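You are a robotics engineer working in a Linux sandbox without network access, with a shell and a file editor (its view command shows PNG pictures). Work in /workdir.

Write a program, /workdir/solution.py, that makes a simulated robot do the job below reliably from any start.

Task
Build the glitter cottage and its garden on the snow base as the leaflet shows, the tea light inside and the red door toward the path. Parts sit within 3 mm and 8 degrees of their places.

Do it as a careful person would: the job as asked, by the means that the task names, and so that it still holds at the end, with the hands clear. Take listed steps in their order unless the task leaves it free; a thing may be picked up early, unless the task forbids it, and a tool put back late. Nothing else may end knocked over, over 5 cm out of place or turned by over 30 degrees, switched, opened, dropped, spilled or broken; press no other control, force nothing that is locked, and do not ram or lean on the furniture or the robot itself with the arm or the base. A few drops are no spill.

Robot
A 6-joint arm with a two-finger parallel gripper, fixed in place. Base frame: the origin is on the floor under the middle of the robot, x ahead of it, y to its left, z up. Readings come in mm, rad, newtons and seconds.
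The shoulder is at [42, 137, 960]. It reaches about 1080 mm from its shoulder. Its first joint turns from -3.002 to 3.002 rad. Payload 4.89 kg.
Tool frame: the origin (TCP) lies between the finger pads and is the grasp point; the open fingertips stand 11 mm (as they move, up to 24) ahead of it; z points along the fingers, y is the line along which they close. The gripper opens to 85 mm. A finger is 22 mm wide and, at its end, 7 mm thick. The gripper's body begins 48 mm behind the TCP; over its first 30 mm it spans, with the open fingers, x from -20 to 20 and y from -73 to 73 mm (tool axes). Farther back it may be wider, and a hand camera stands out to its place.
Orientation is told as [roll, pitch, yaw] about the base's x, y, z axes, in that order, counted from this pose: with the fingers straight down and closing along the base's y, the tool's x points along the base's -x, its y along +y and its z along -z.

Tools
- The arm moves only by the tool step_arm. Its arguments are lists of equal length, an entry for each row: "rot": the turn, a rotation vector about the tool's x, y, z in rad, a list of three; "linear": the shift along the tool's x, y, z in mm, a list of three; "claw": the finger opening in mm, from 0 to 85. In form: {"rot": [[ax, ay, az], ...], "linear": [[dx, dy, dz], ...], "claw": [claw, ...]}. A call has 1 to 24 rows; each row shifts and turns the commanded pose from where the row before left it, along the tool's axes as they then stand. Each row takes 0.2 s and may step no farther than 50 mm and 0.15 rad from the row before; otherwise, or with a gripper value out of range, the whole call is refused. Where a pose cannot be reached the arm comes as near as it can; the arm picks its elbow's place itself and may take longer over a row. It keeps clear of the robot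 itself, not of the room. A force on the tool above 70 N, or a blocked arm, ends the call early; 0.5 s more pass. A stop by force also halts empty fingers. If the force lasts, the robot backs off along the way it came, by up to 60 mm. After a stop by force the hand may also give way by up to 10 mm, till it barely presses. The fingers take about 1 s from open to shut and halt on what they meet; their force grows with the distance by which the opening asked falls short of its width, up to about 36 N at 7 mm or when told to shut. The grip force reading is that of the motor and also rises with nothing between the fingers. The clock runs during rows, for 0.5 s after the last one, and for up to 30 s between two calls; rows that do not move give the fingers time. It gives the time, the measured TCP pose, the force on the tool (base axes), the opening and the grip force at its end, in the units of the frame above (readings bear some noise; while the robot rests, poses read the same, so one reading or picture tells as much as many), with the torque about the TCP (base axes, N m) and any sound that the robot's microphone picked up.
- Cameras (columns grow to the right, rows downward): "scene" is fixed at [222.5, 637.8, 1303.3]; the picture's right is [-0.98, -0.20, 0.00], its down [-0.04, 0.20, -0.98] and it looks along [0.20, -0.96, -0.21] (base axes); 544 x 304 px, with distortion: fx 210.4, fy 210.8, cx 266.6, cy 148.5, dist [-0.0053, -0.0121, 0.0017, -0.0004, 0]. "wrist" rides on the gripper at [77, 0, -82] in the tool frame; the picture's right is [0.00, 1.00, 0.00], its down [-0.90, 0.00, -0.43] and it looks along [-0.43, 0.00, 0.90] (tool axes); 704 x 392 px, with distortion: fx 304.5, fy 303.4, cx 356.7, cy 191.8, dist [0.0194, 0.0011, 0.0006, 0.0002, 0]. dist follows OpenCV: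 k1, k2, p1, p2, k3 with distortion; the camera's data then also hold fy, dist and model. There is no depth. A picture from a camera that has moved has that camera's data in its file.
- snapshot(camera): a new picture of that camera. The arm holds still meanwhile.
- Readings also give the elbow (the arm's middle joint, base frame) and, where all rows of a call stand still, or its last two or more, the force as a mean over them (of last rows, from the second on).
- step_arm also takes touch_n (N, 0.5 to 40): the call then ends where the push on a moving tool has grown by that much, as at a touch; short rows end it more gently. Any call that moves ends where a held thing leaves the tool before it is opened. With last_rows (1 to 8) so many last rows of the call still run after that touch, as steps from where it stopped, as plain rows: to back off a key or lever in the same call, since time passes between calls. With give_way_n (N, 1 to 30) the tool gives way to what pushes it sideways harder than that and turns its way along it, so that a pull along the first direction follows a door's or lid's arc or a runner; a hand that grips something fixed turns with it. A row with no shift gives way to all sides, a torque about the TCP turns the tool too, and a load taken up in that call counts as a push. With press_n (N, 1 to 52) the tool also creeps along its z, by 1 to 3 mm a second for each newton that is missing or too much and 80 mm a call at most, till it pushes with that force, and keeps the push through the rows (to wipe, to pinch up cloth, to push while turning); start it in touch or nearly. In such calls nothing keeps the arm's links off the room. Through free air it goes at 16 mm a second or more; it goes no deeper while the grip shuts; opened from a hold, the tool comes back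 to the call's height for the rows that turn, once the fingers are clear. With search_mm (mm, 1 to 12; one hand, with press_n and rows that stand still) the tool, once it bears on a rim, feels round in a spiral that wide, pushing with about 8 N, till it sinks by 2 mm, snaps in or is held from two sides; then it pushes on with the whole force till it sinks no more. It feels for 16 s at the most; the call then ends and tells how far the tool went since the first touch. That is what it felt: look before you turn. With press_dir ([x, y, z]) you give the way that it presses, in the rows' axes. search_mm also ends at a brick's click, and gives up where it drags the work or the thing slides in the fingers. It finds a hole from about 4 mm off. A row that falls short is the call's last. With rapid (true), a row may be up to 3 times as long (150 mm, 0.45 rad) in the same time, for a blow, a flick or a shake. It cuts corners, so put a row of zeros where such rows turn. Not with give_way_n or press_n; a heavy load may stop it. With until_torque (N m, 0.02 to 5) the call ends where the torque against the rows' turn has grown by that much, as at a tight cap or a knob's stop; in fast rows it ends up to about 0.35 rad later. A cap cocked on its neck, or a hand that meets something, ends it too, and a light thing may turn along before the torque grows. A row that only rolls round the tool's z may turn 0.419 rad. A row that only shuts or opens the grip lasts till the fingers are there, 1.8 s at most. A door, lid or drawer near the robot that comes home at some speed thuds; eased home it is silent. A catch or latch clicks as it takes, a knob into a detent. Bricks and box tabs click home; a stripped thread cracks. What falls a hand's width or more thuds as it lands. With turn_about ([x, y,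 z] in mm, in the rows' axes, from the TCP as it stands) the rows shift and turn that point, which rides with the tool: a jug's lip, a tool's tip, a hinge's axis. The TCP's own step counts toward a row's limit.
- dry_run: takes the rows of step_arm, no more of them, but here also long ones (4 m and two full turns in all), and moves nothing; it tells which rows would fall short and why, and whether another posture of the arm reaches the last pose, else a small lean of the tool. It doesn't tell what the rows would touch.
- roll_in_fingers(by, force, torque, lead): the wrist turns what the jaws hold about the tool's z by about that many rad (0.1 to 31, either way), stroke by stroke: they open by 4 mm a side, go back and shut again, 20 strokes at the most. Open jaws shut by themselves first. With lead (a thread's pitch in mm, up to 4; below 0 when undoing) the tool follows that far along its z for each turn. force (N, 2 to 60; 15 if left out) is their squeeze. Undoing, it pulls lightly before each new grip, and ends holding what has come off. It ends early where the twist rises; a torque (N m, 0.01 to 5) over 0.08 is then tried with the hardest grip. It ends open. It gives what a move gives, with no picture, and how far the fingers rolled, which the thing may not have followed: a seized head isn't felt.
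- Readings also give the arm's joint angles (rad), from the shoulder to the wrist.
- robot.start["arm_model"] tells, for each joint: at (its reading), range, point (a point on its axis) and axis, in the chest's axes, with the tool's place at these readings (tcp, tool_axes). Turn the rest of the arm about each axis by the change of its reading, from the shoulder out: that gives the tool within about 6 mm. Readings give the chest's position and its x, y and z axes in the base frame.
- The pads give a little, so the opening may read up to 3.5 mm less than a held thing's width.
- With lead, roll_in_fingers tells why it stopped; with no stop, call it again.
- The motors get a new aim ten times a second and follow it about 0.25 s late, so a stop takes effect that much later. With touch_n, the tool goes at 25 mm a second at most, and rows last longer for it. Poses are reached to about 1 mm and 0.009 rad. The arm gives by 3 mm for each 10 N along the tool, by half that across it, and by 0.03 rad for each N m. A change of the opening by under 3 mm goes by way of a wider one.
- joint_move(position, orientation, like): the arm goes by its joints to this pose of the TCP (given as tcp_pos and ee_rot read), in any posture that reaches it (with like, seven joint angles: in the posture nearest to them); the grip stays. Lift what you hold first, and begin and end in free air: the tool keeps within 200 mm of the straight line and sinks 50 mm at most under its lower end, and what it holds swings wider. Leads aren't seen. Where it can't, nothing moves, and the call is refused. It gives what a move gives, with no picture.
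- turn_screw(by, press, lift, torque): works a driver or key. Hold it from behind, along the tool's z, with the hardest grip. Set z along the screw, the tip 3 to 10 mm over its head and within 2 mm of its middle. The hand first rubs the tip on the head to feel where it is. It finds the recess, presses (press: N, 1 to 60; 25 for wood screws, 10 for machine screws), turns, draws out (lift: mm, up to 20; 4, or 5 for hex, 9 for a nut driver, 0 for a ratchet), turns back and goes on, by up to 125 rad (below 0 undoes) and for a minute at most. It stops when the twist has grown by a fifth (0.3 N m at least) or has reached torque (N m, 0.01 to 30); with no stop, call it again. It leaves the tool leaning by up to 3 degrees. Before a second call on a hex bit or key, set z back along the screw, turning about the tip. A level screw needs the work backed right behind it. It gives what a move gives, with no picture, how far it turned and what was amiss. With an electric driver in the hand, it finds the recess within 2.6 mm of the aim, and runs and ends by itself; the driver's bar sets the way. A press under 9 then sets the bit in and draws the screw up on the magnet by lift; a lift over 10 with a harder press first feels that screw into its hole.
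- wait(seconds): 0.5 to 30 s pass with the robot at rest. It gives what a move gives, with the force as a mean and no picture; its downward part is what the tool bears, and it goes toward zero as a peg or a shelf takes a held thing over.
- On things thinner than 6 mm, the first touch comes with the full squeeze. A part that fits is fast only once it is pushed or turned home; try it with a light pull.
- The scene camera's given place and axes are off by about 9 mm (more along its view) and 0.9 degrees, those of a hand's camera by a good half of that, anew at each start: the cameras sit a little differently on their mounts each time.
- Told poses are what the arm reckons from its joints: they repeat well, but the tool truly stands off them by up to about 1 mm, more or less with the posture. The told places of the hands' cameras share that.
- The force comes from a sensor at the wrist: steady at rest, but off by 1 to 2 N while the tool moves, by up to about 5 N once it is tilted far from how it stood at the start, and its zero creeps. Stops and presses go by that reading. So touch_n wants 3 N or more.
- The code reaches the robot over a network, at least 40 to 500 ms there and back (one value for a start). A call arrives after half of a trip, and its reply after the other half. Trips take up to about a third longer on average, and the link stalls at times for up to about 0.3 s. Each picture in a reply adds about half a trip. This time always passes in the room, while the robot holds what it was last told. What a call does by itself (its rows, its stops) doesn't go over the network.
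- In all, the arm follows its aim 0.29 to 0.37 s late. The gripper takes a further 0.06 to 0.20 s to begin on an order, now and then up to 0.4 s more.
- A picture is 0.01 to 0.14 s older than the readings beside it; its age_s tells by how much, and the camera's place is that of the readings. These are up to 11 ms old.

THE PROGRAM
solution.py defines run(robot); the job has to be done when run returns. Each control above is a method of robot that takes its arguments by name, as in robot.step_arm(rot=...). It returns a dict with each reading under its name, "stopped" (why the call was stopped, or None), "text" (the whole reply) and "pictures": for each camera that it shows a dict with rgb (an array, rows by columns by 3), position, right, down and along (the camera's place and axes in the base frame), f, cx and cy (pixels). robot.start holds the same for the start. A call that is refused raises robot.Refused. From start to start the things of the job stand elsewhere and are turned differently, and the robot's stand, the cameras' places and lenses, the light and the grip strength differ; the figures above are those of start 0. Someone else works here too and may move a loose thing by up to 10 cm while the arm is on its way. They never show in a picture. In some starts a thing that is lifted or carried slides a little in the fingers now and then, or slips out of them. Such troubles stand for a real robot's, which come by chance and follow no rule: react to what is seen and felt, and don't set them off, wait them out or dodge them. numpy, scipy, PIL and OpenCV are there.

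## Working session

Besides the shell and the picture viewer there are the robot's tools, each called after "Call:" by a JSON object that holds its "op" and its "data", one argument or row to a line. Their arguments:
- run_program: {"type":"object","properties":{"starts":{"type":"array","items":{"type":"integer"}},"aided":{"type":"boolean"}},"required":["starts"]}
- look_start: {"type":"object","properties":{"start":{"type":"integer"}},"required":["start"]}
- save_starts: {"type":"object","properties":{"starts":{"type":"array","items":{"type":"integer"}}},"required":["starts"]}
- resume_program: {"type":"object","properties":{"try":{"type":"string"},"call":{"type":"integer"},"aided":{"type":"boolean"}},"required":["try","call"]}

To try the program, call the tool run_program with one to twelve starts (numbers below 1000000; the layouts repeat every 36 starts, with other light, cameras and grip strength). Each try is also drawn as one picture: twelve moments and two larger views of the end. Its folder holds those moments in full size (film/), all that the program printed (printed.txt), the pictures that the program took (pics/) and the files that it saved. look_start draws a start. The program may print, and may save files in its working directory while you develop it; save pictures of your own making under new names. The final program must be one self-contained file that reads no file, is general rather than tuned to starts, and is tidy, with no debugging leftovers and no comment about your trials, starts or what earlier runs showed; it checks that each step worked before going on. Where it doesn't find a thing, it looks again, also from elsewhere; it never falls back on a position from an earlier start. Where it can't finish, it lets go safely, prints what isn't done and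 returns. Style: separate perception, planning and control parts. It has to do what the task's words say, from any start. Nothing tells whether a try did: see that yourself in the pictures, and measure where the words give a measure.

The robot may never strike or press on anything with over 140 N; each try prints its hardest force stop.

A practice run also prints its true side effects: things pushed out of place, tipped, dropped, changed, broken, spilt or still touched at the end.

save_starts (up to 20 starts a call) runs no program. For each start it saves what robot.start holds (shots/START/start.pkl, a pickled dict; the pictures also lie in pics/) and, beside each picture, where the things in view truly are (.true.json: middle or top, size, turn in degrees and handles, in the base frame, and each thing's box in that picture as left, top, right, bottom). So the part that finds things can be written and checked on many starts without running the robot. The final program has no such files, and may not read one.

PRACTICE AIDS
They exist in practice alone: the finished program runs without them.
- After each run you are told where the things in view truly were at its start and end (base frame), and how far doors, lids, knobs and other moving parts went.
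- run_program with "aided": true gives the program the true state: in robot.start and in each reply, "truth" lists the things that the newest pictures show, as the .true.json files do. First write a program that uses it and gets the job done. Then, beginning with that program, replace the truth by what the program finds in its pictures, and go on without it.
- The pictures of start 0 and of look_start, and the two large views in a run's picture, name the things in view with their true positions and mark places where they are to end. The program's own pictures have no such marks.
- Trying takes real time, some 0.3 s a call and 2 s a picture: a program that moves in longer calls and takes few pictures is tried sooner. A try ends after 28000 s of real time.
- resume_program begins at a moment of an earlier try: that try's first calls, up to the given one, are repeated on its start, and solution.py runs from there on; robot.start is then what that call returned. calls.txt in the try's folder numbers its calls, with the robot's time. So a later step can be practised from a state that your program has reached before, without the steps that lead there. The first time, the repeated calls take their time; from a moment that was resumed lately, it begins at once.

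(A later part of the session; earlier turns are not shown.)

View /workdir/view/p1.png

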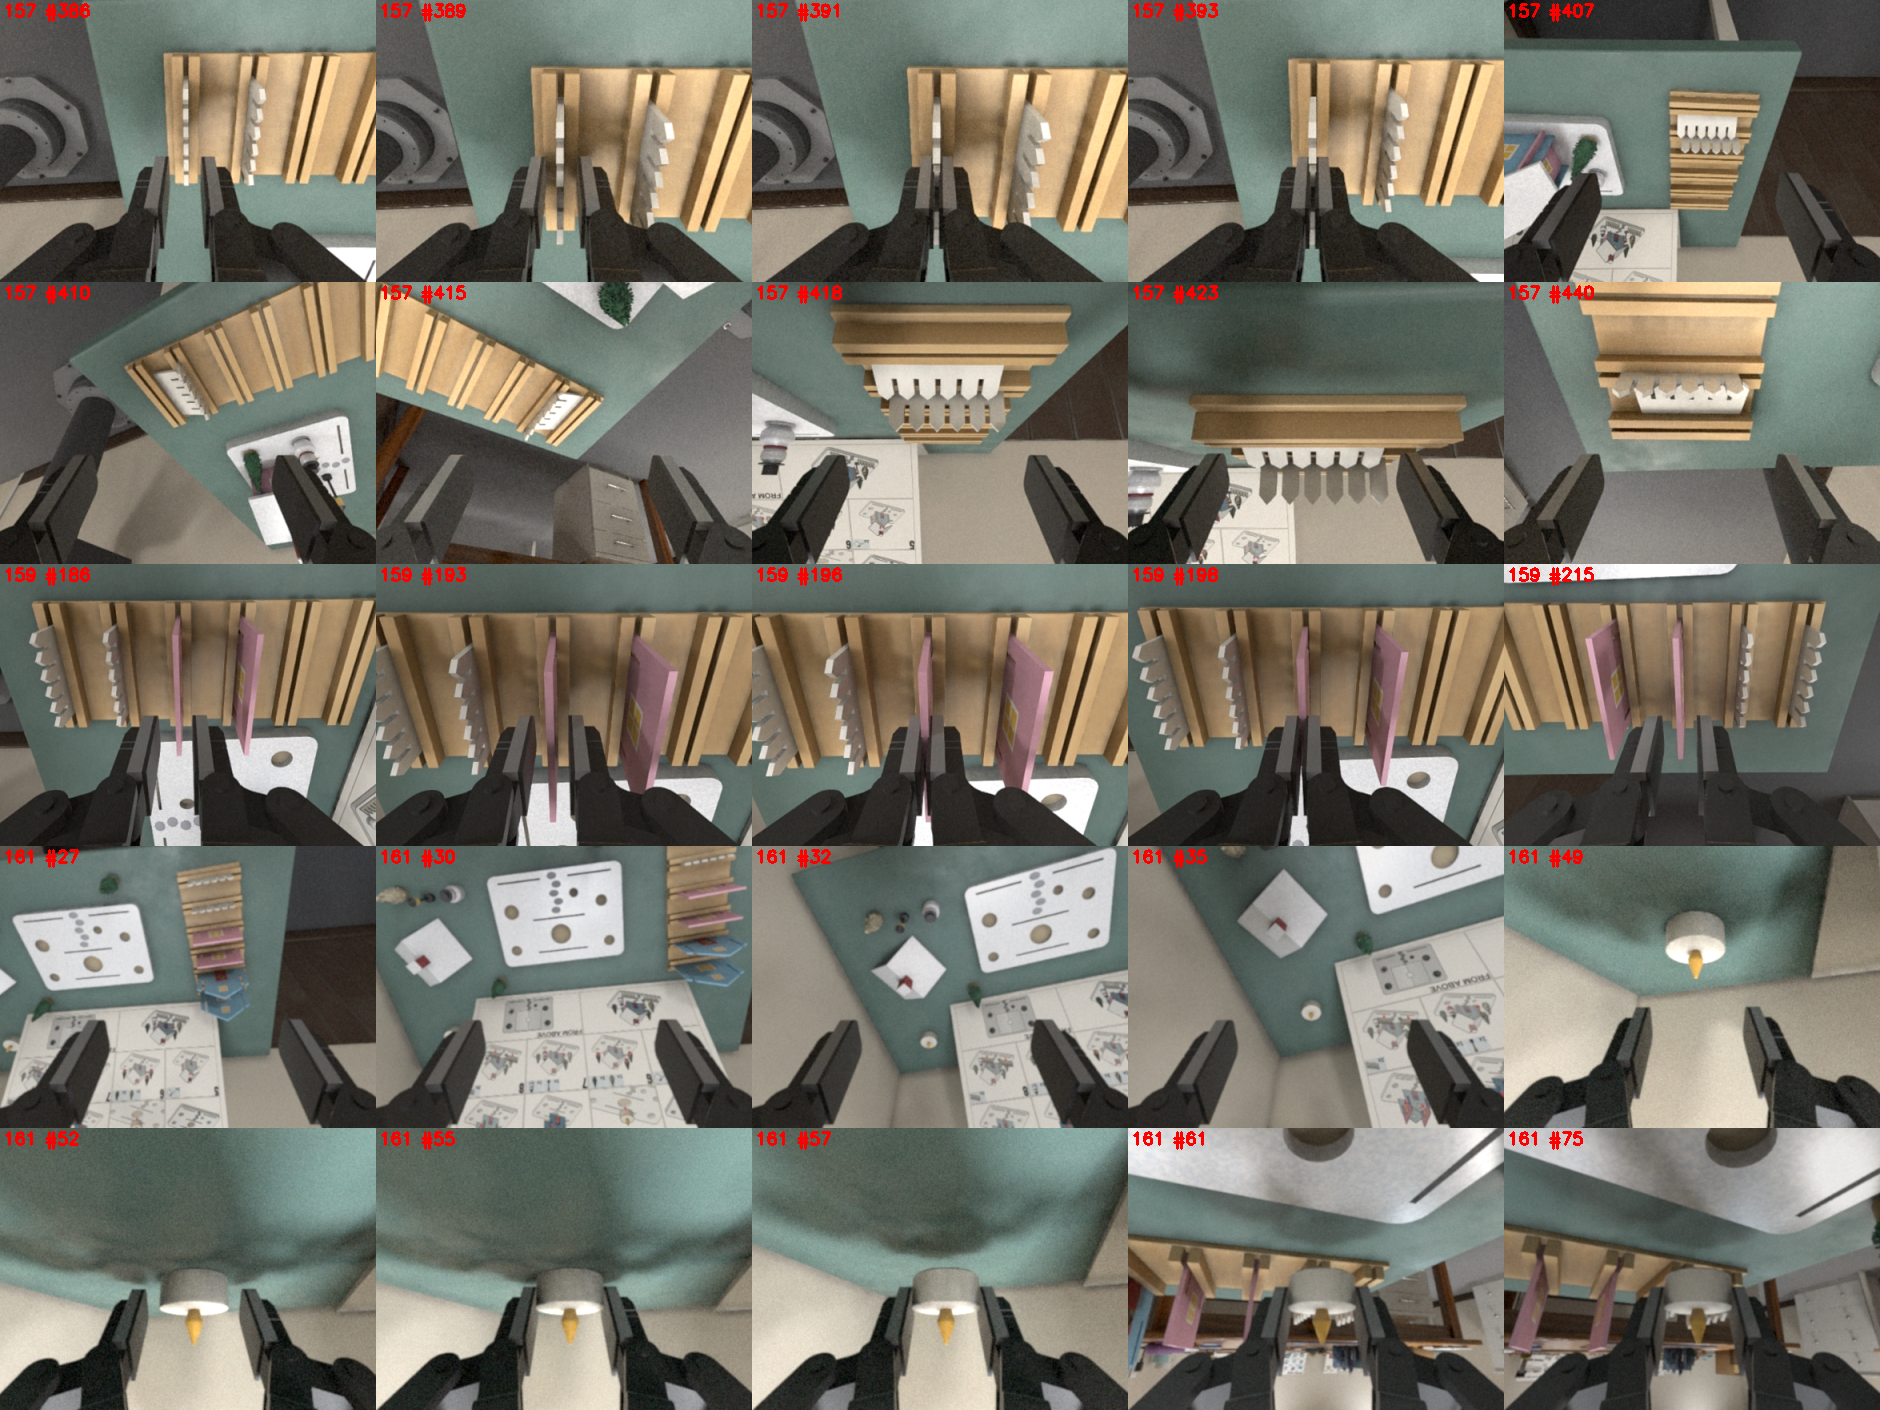

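View /workdir/view/p2.png

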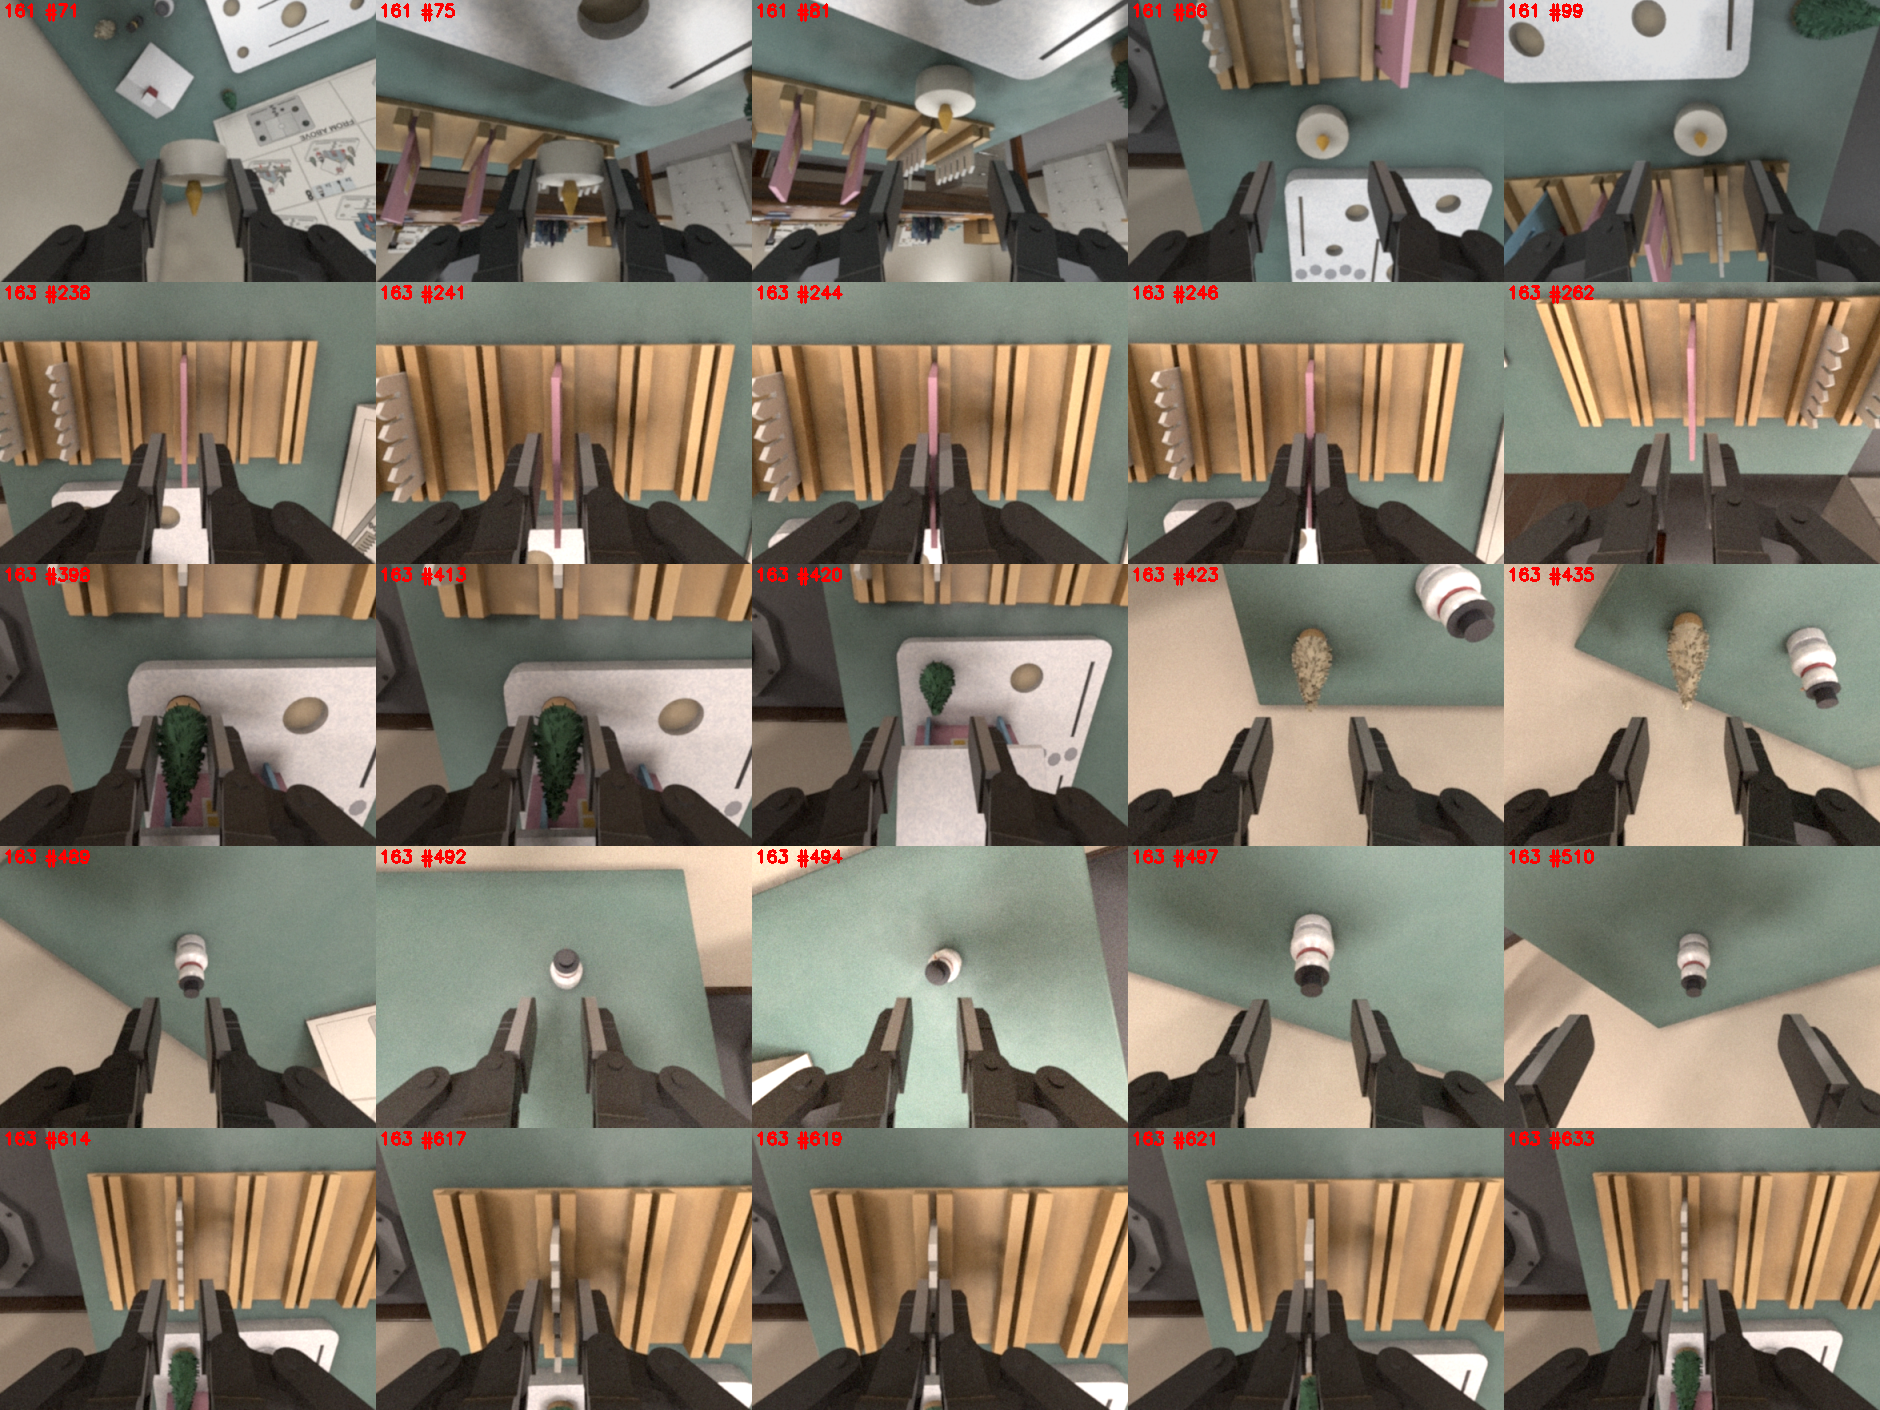

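View /workdir/view/p3.png

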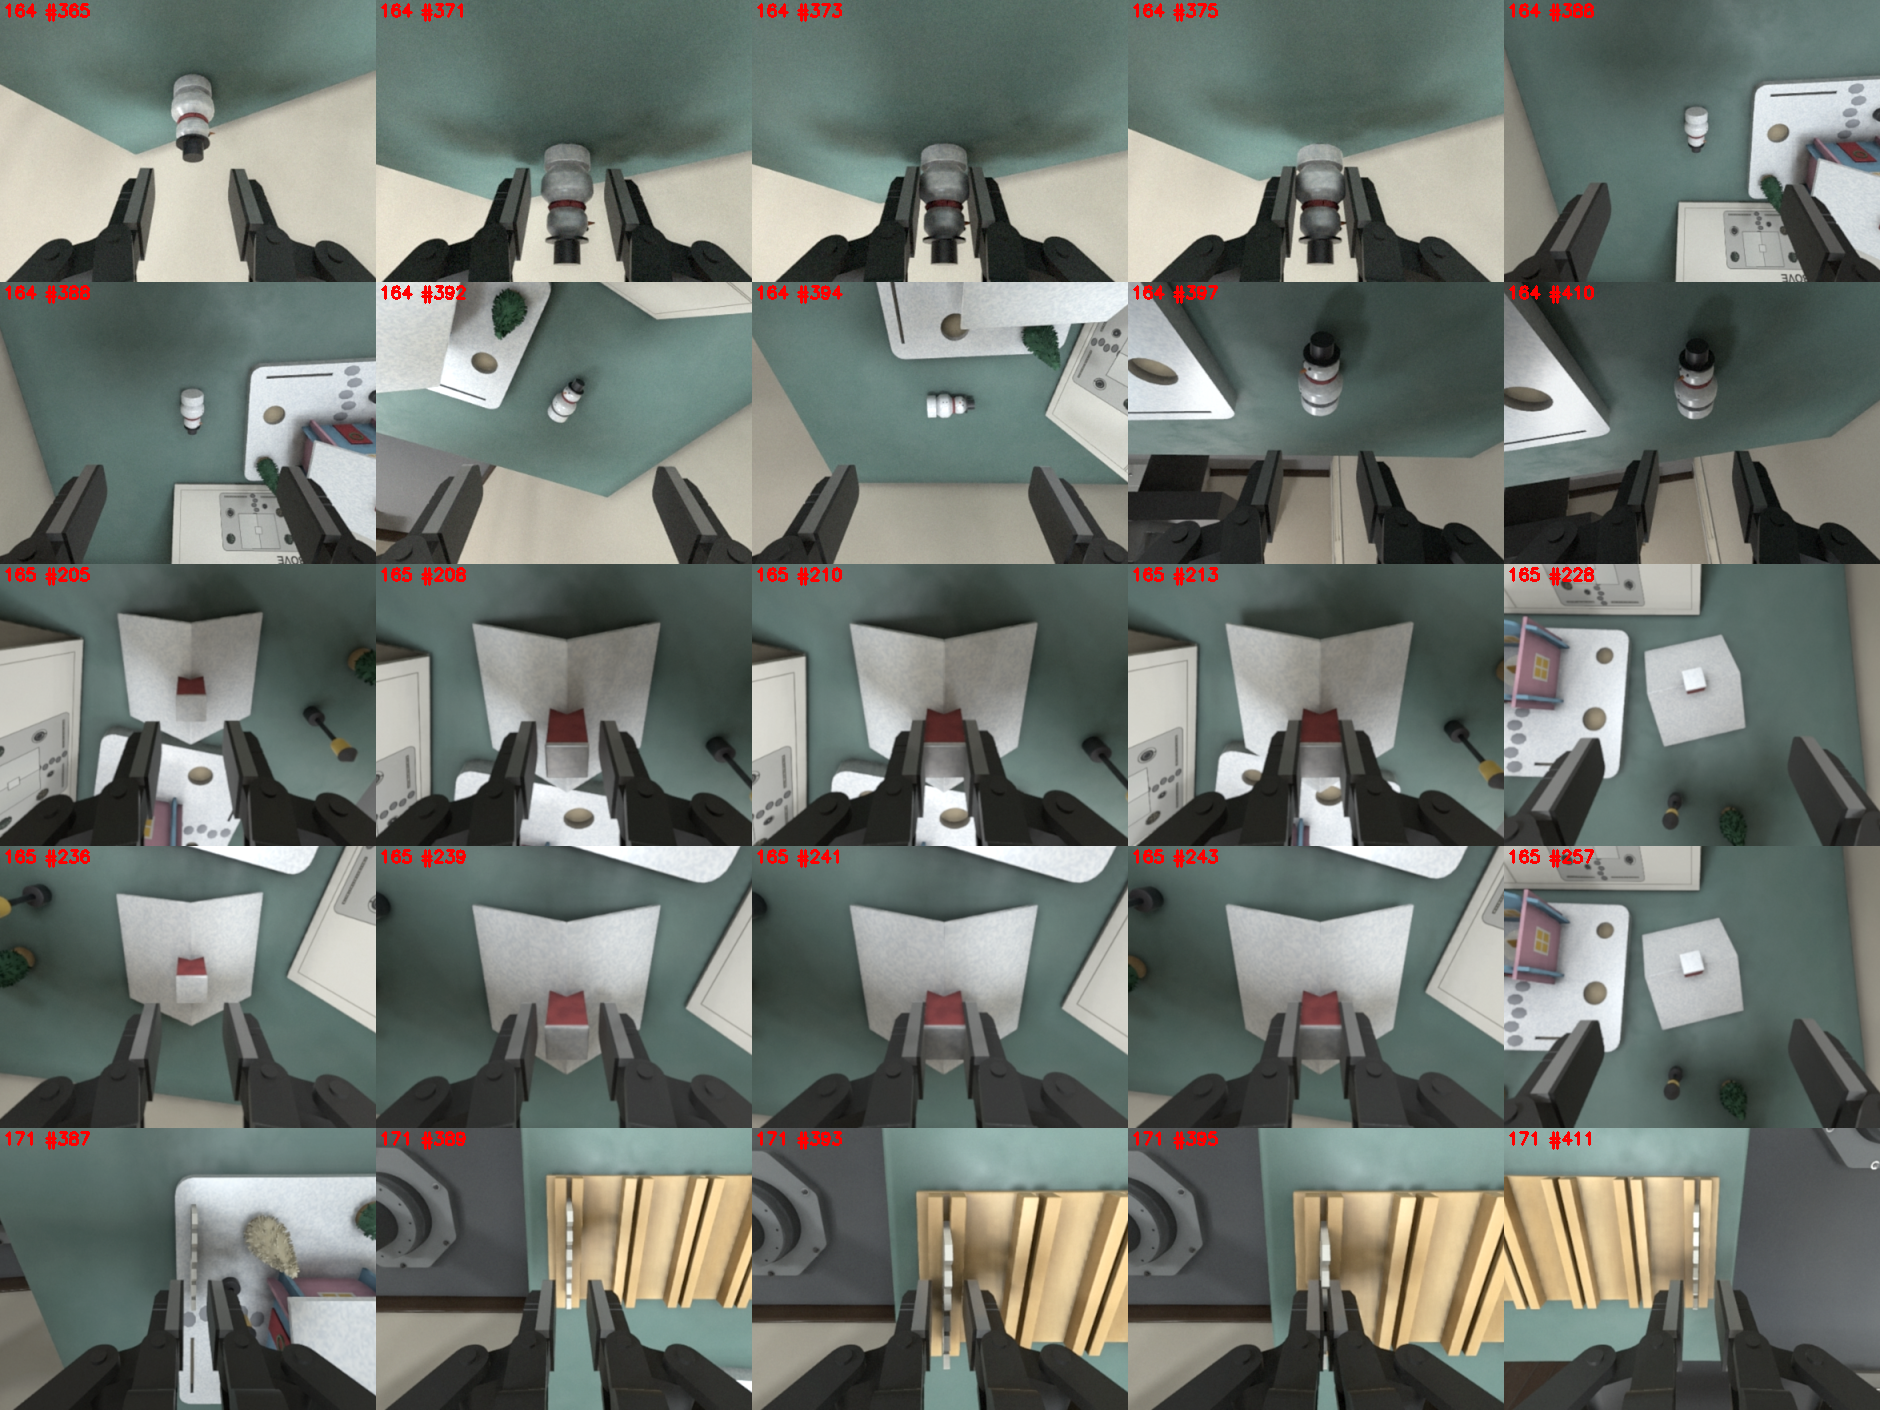

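View /workdir/view/p4.png

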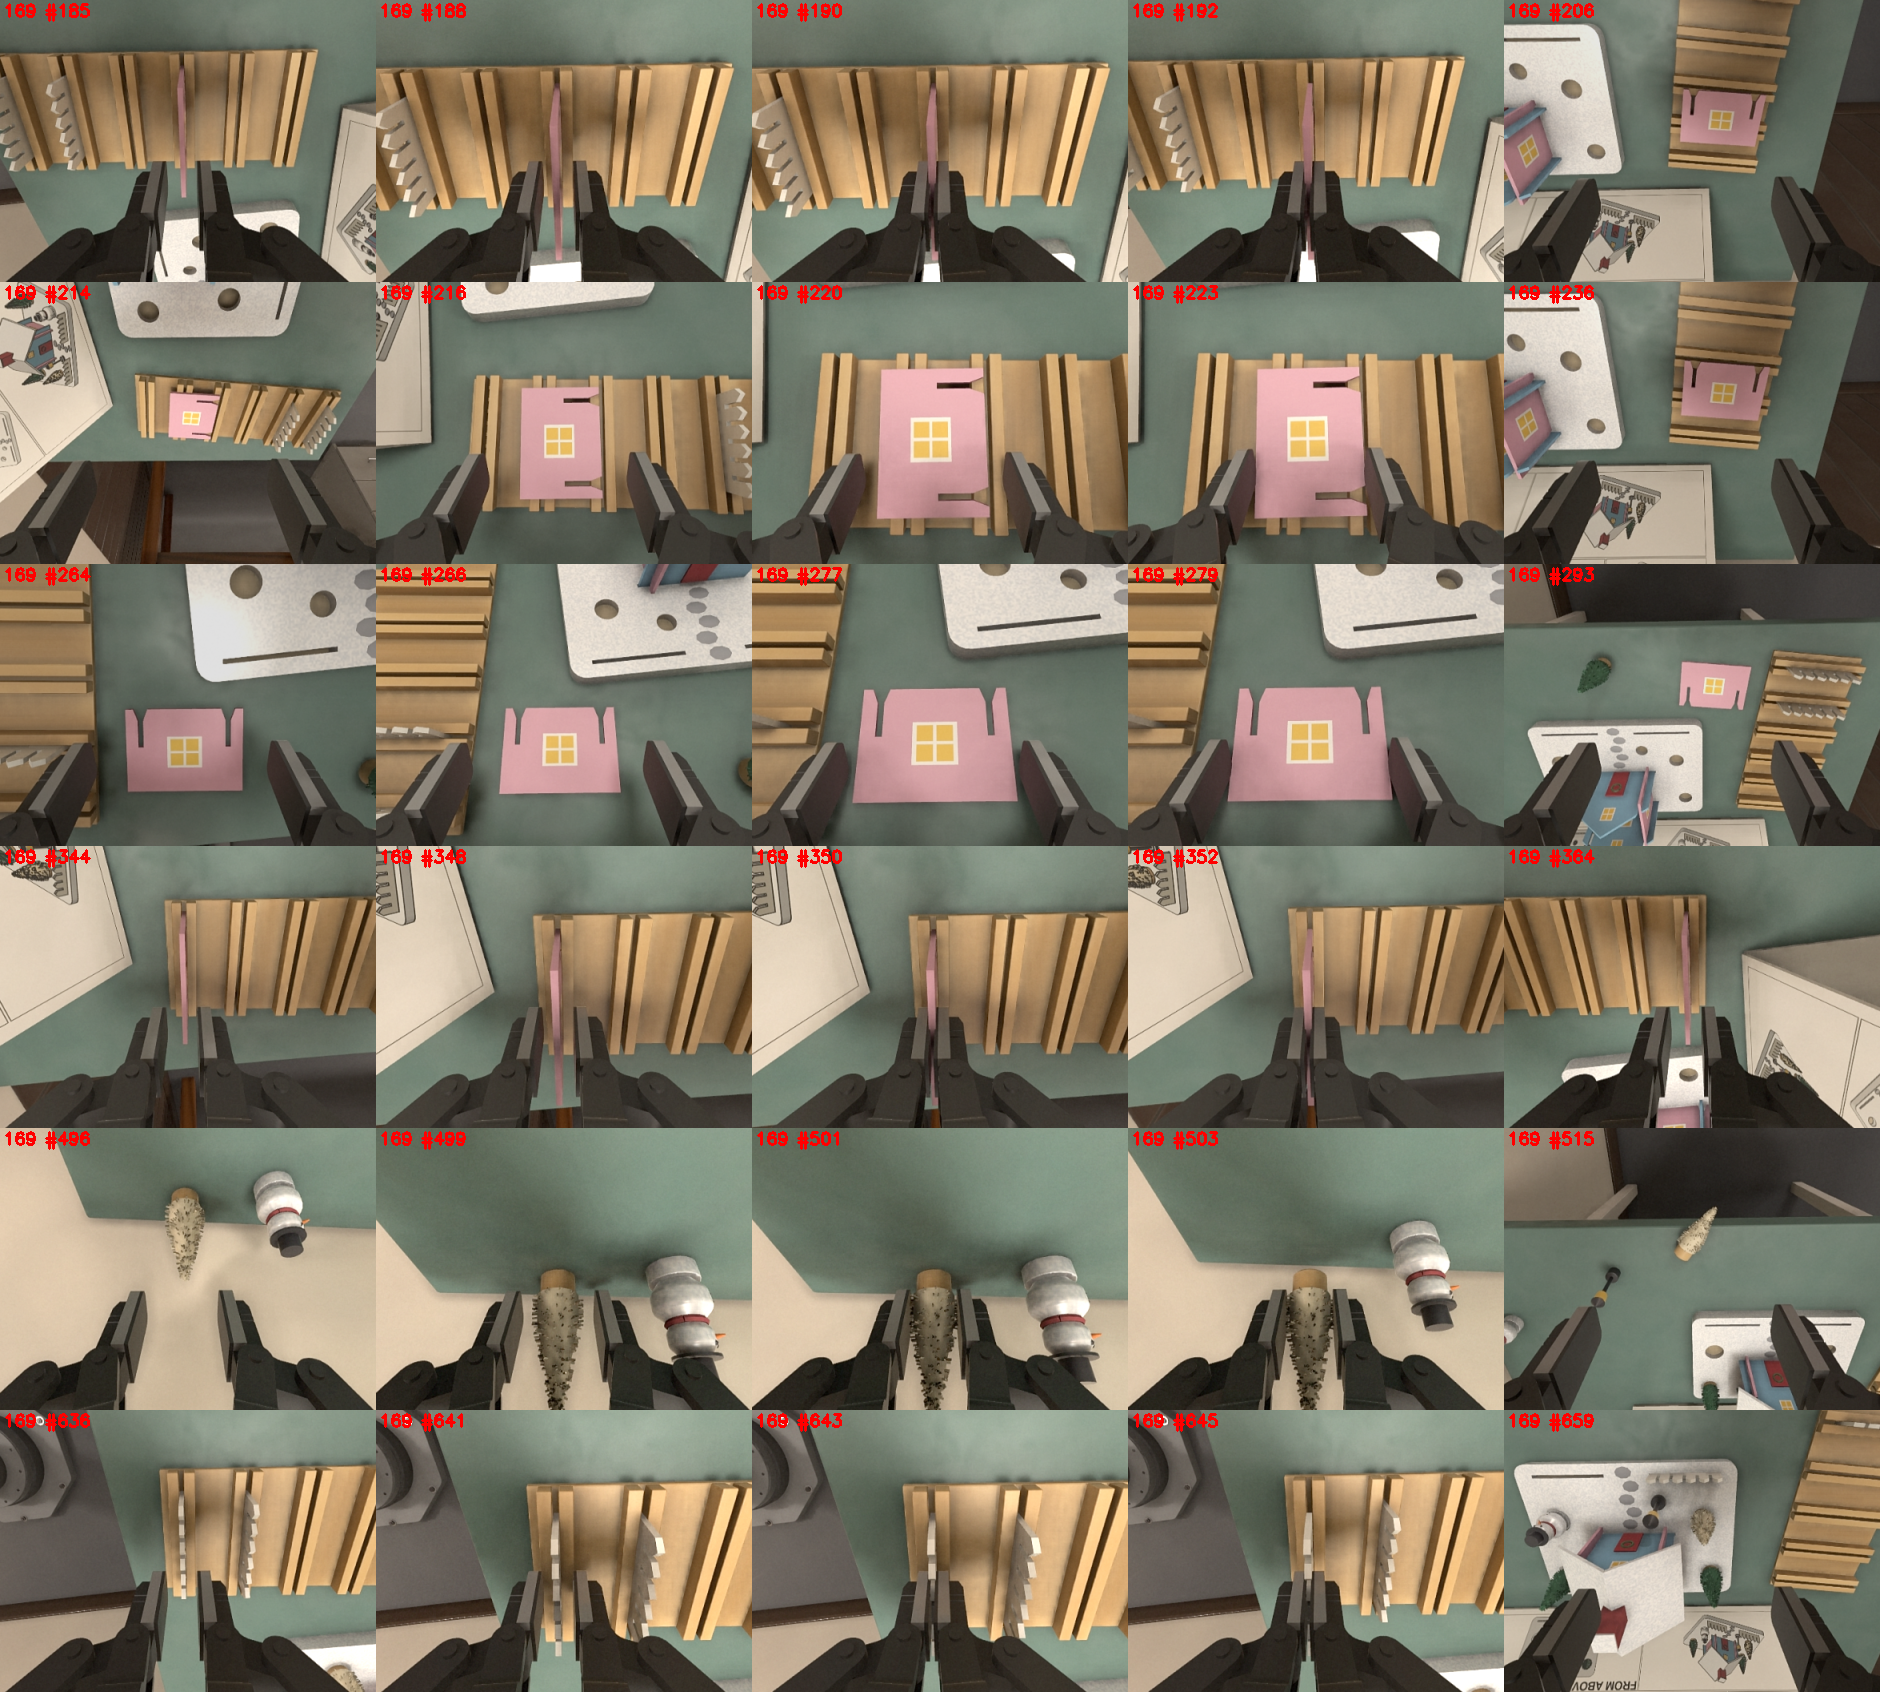

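View /workdir/runs/035_start169/film.png

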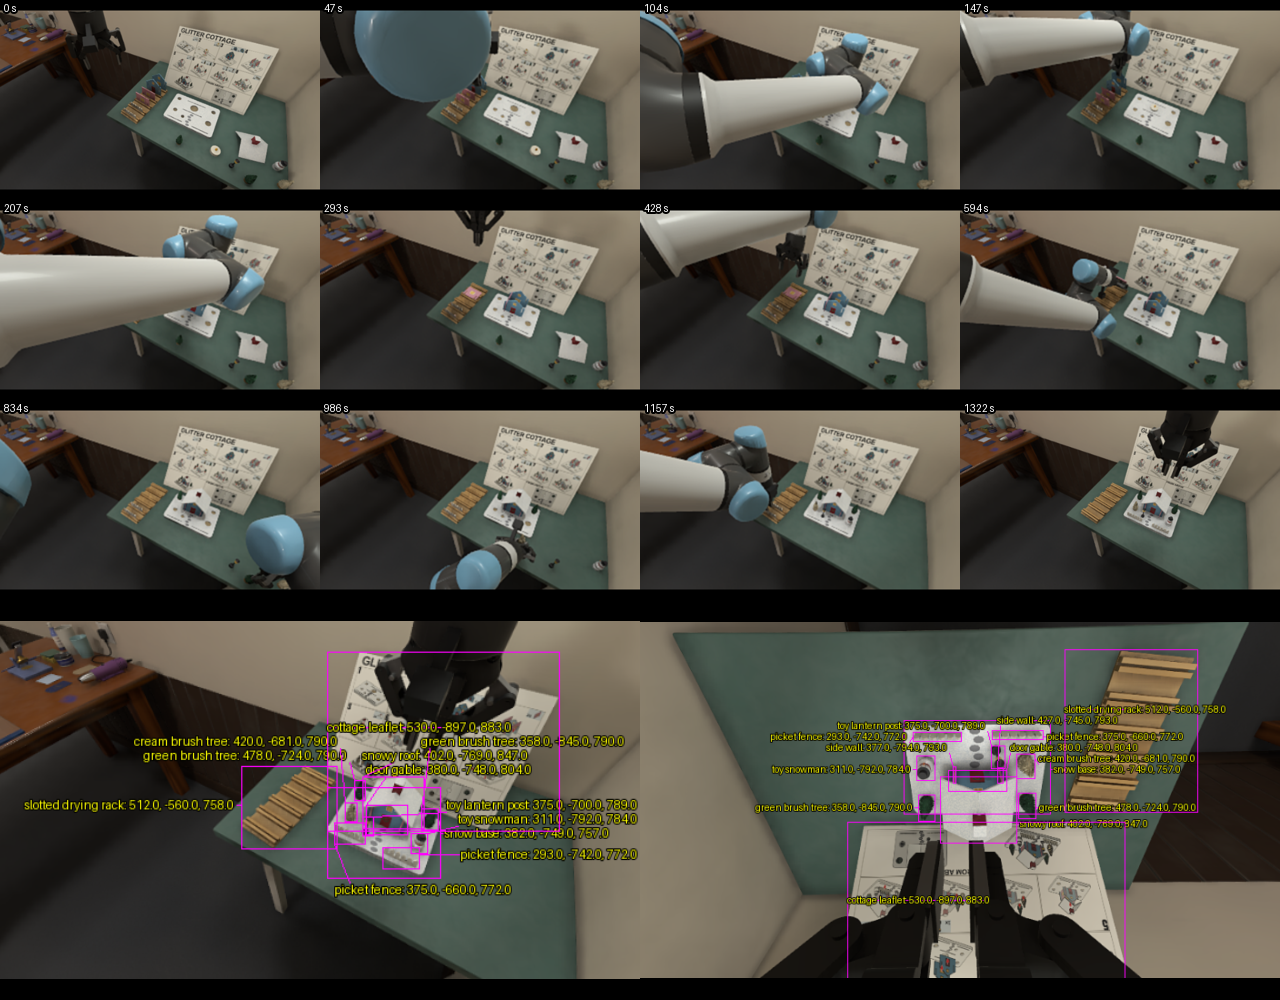

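```bash
cd /workdir && python - <<'E'
import cv2,numpy as np
for name,ss in (('l1',(165,166)),('l2',(167,168)),('l3',(169,170)),('l4',(171,172))):
    ims=[]
    for s in ss:
        im=cv2.imread(f'runs/035_start{s}/film.png')[620:980]
        im=cv2.resize(im,None,fx=1.55,fy=1.55,interpolation=cv2.INTER_CUBIC)
        cv2.putText(im,str(s),(5,30),0,1,(0,0,255),2); ims.append(im)
    cv2.imwrite(f'view/{name}.png',np.vstack(ims))
E
```

```text
(no output)
```

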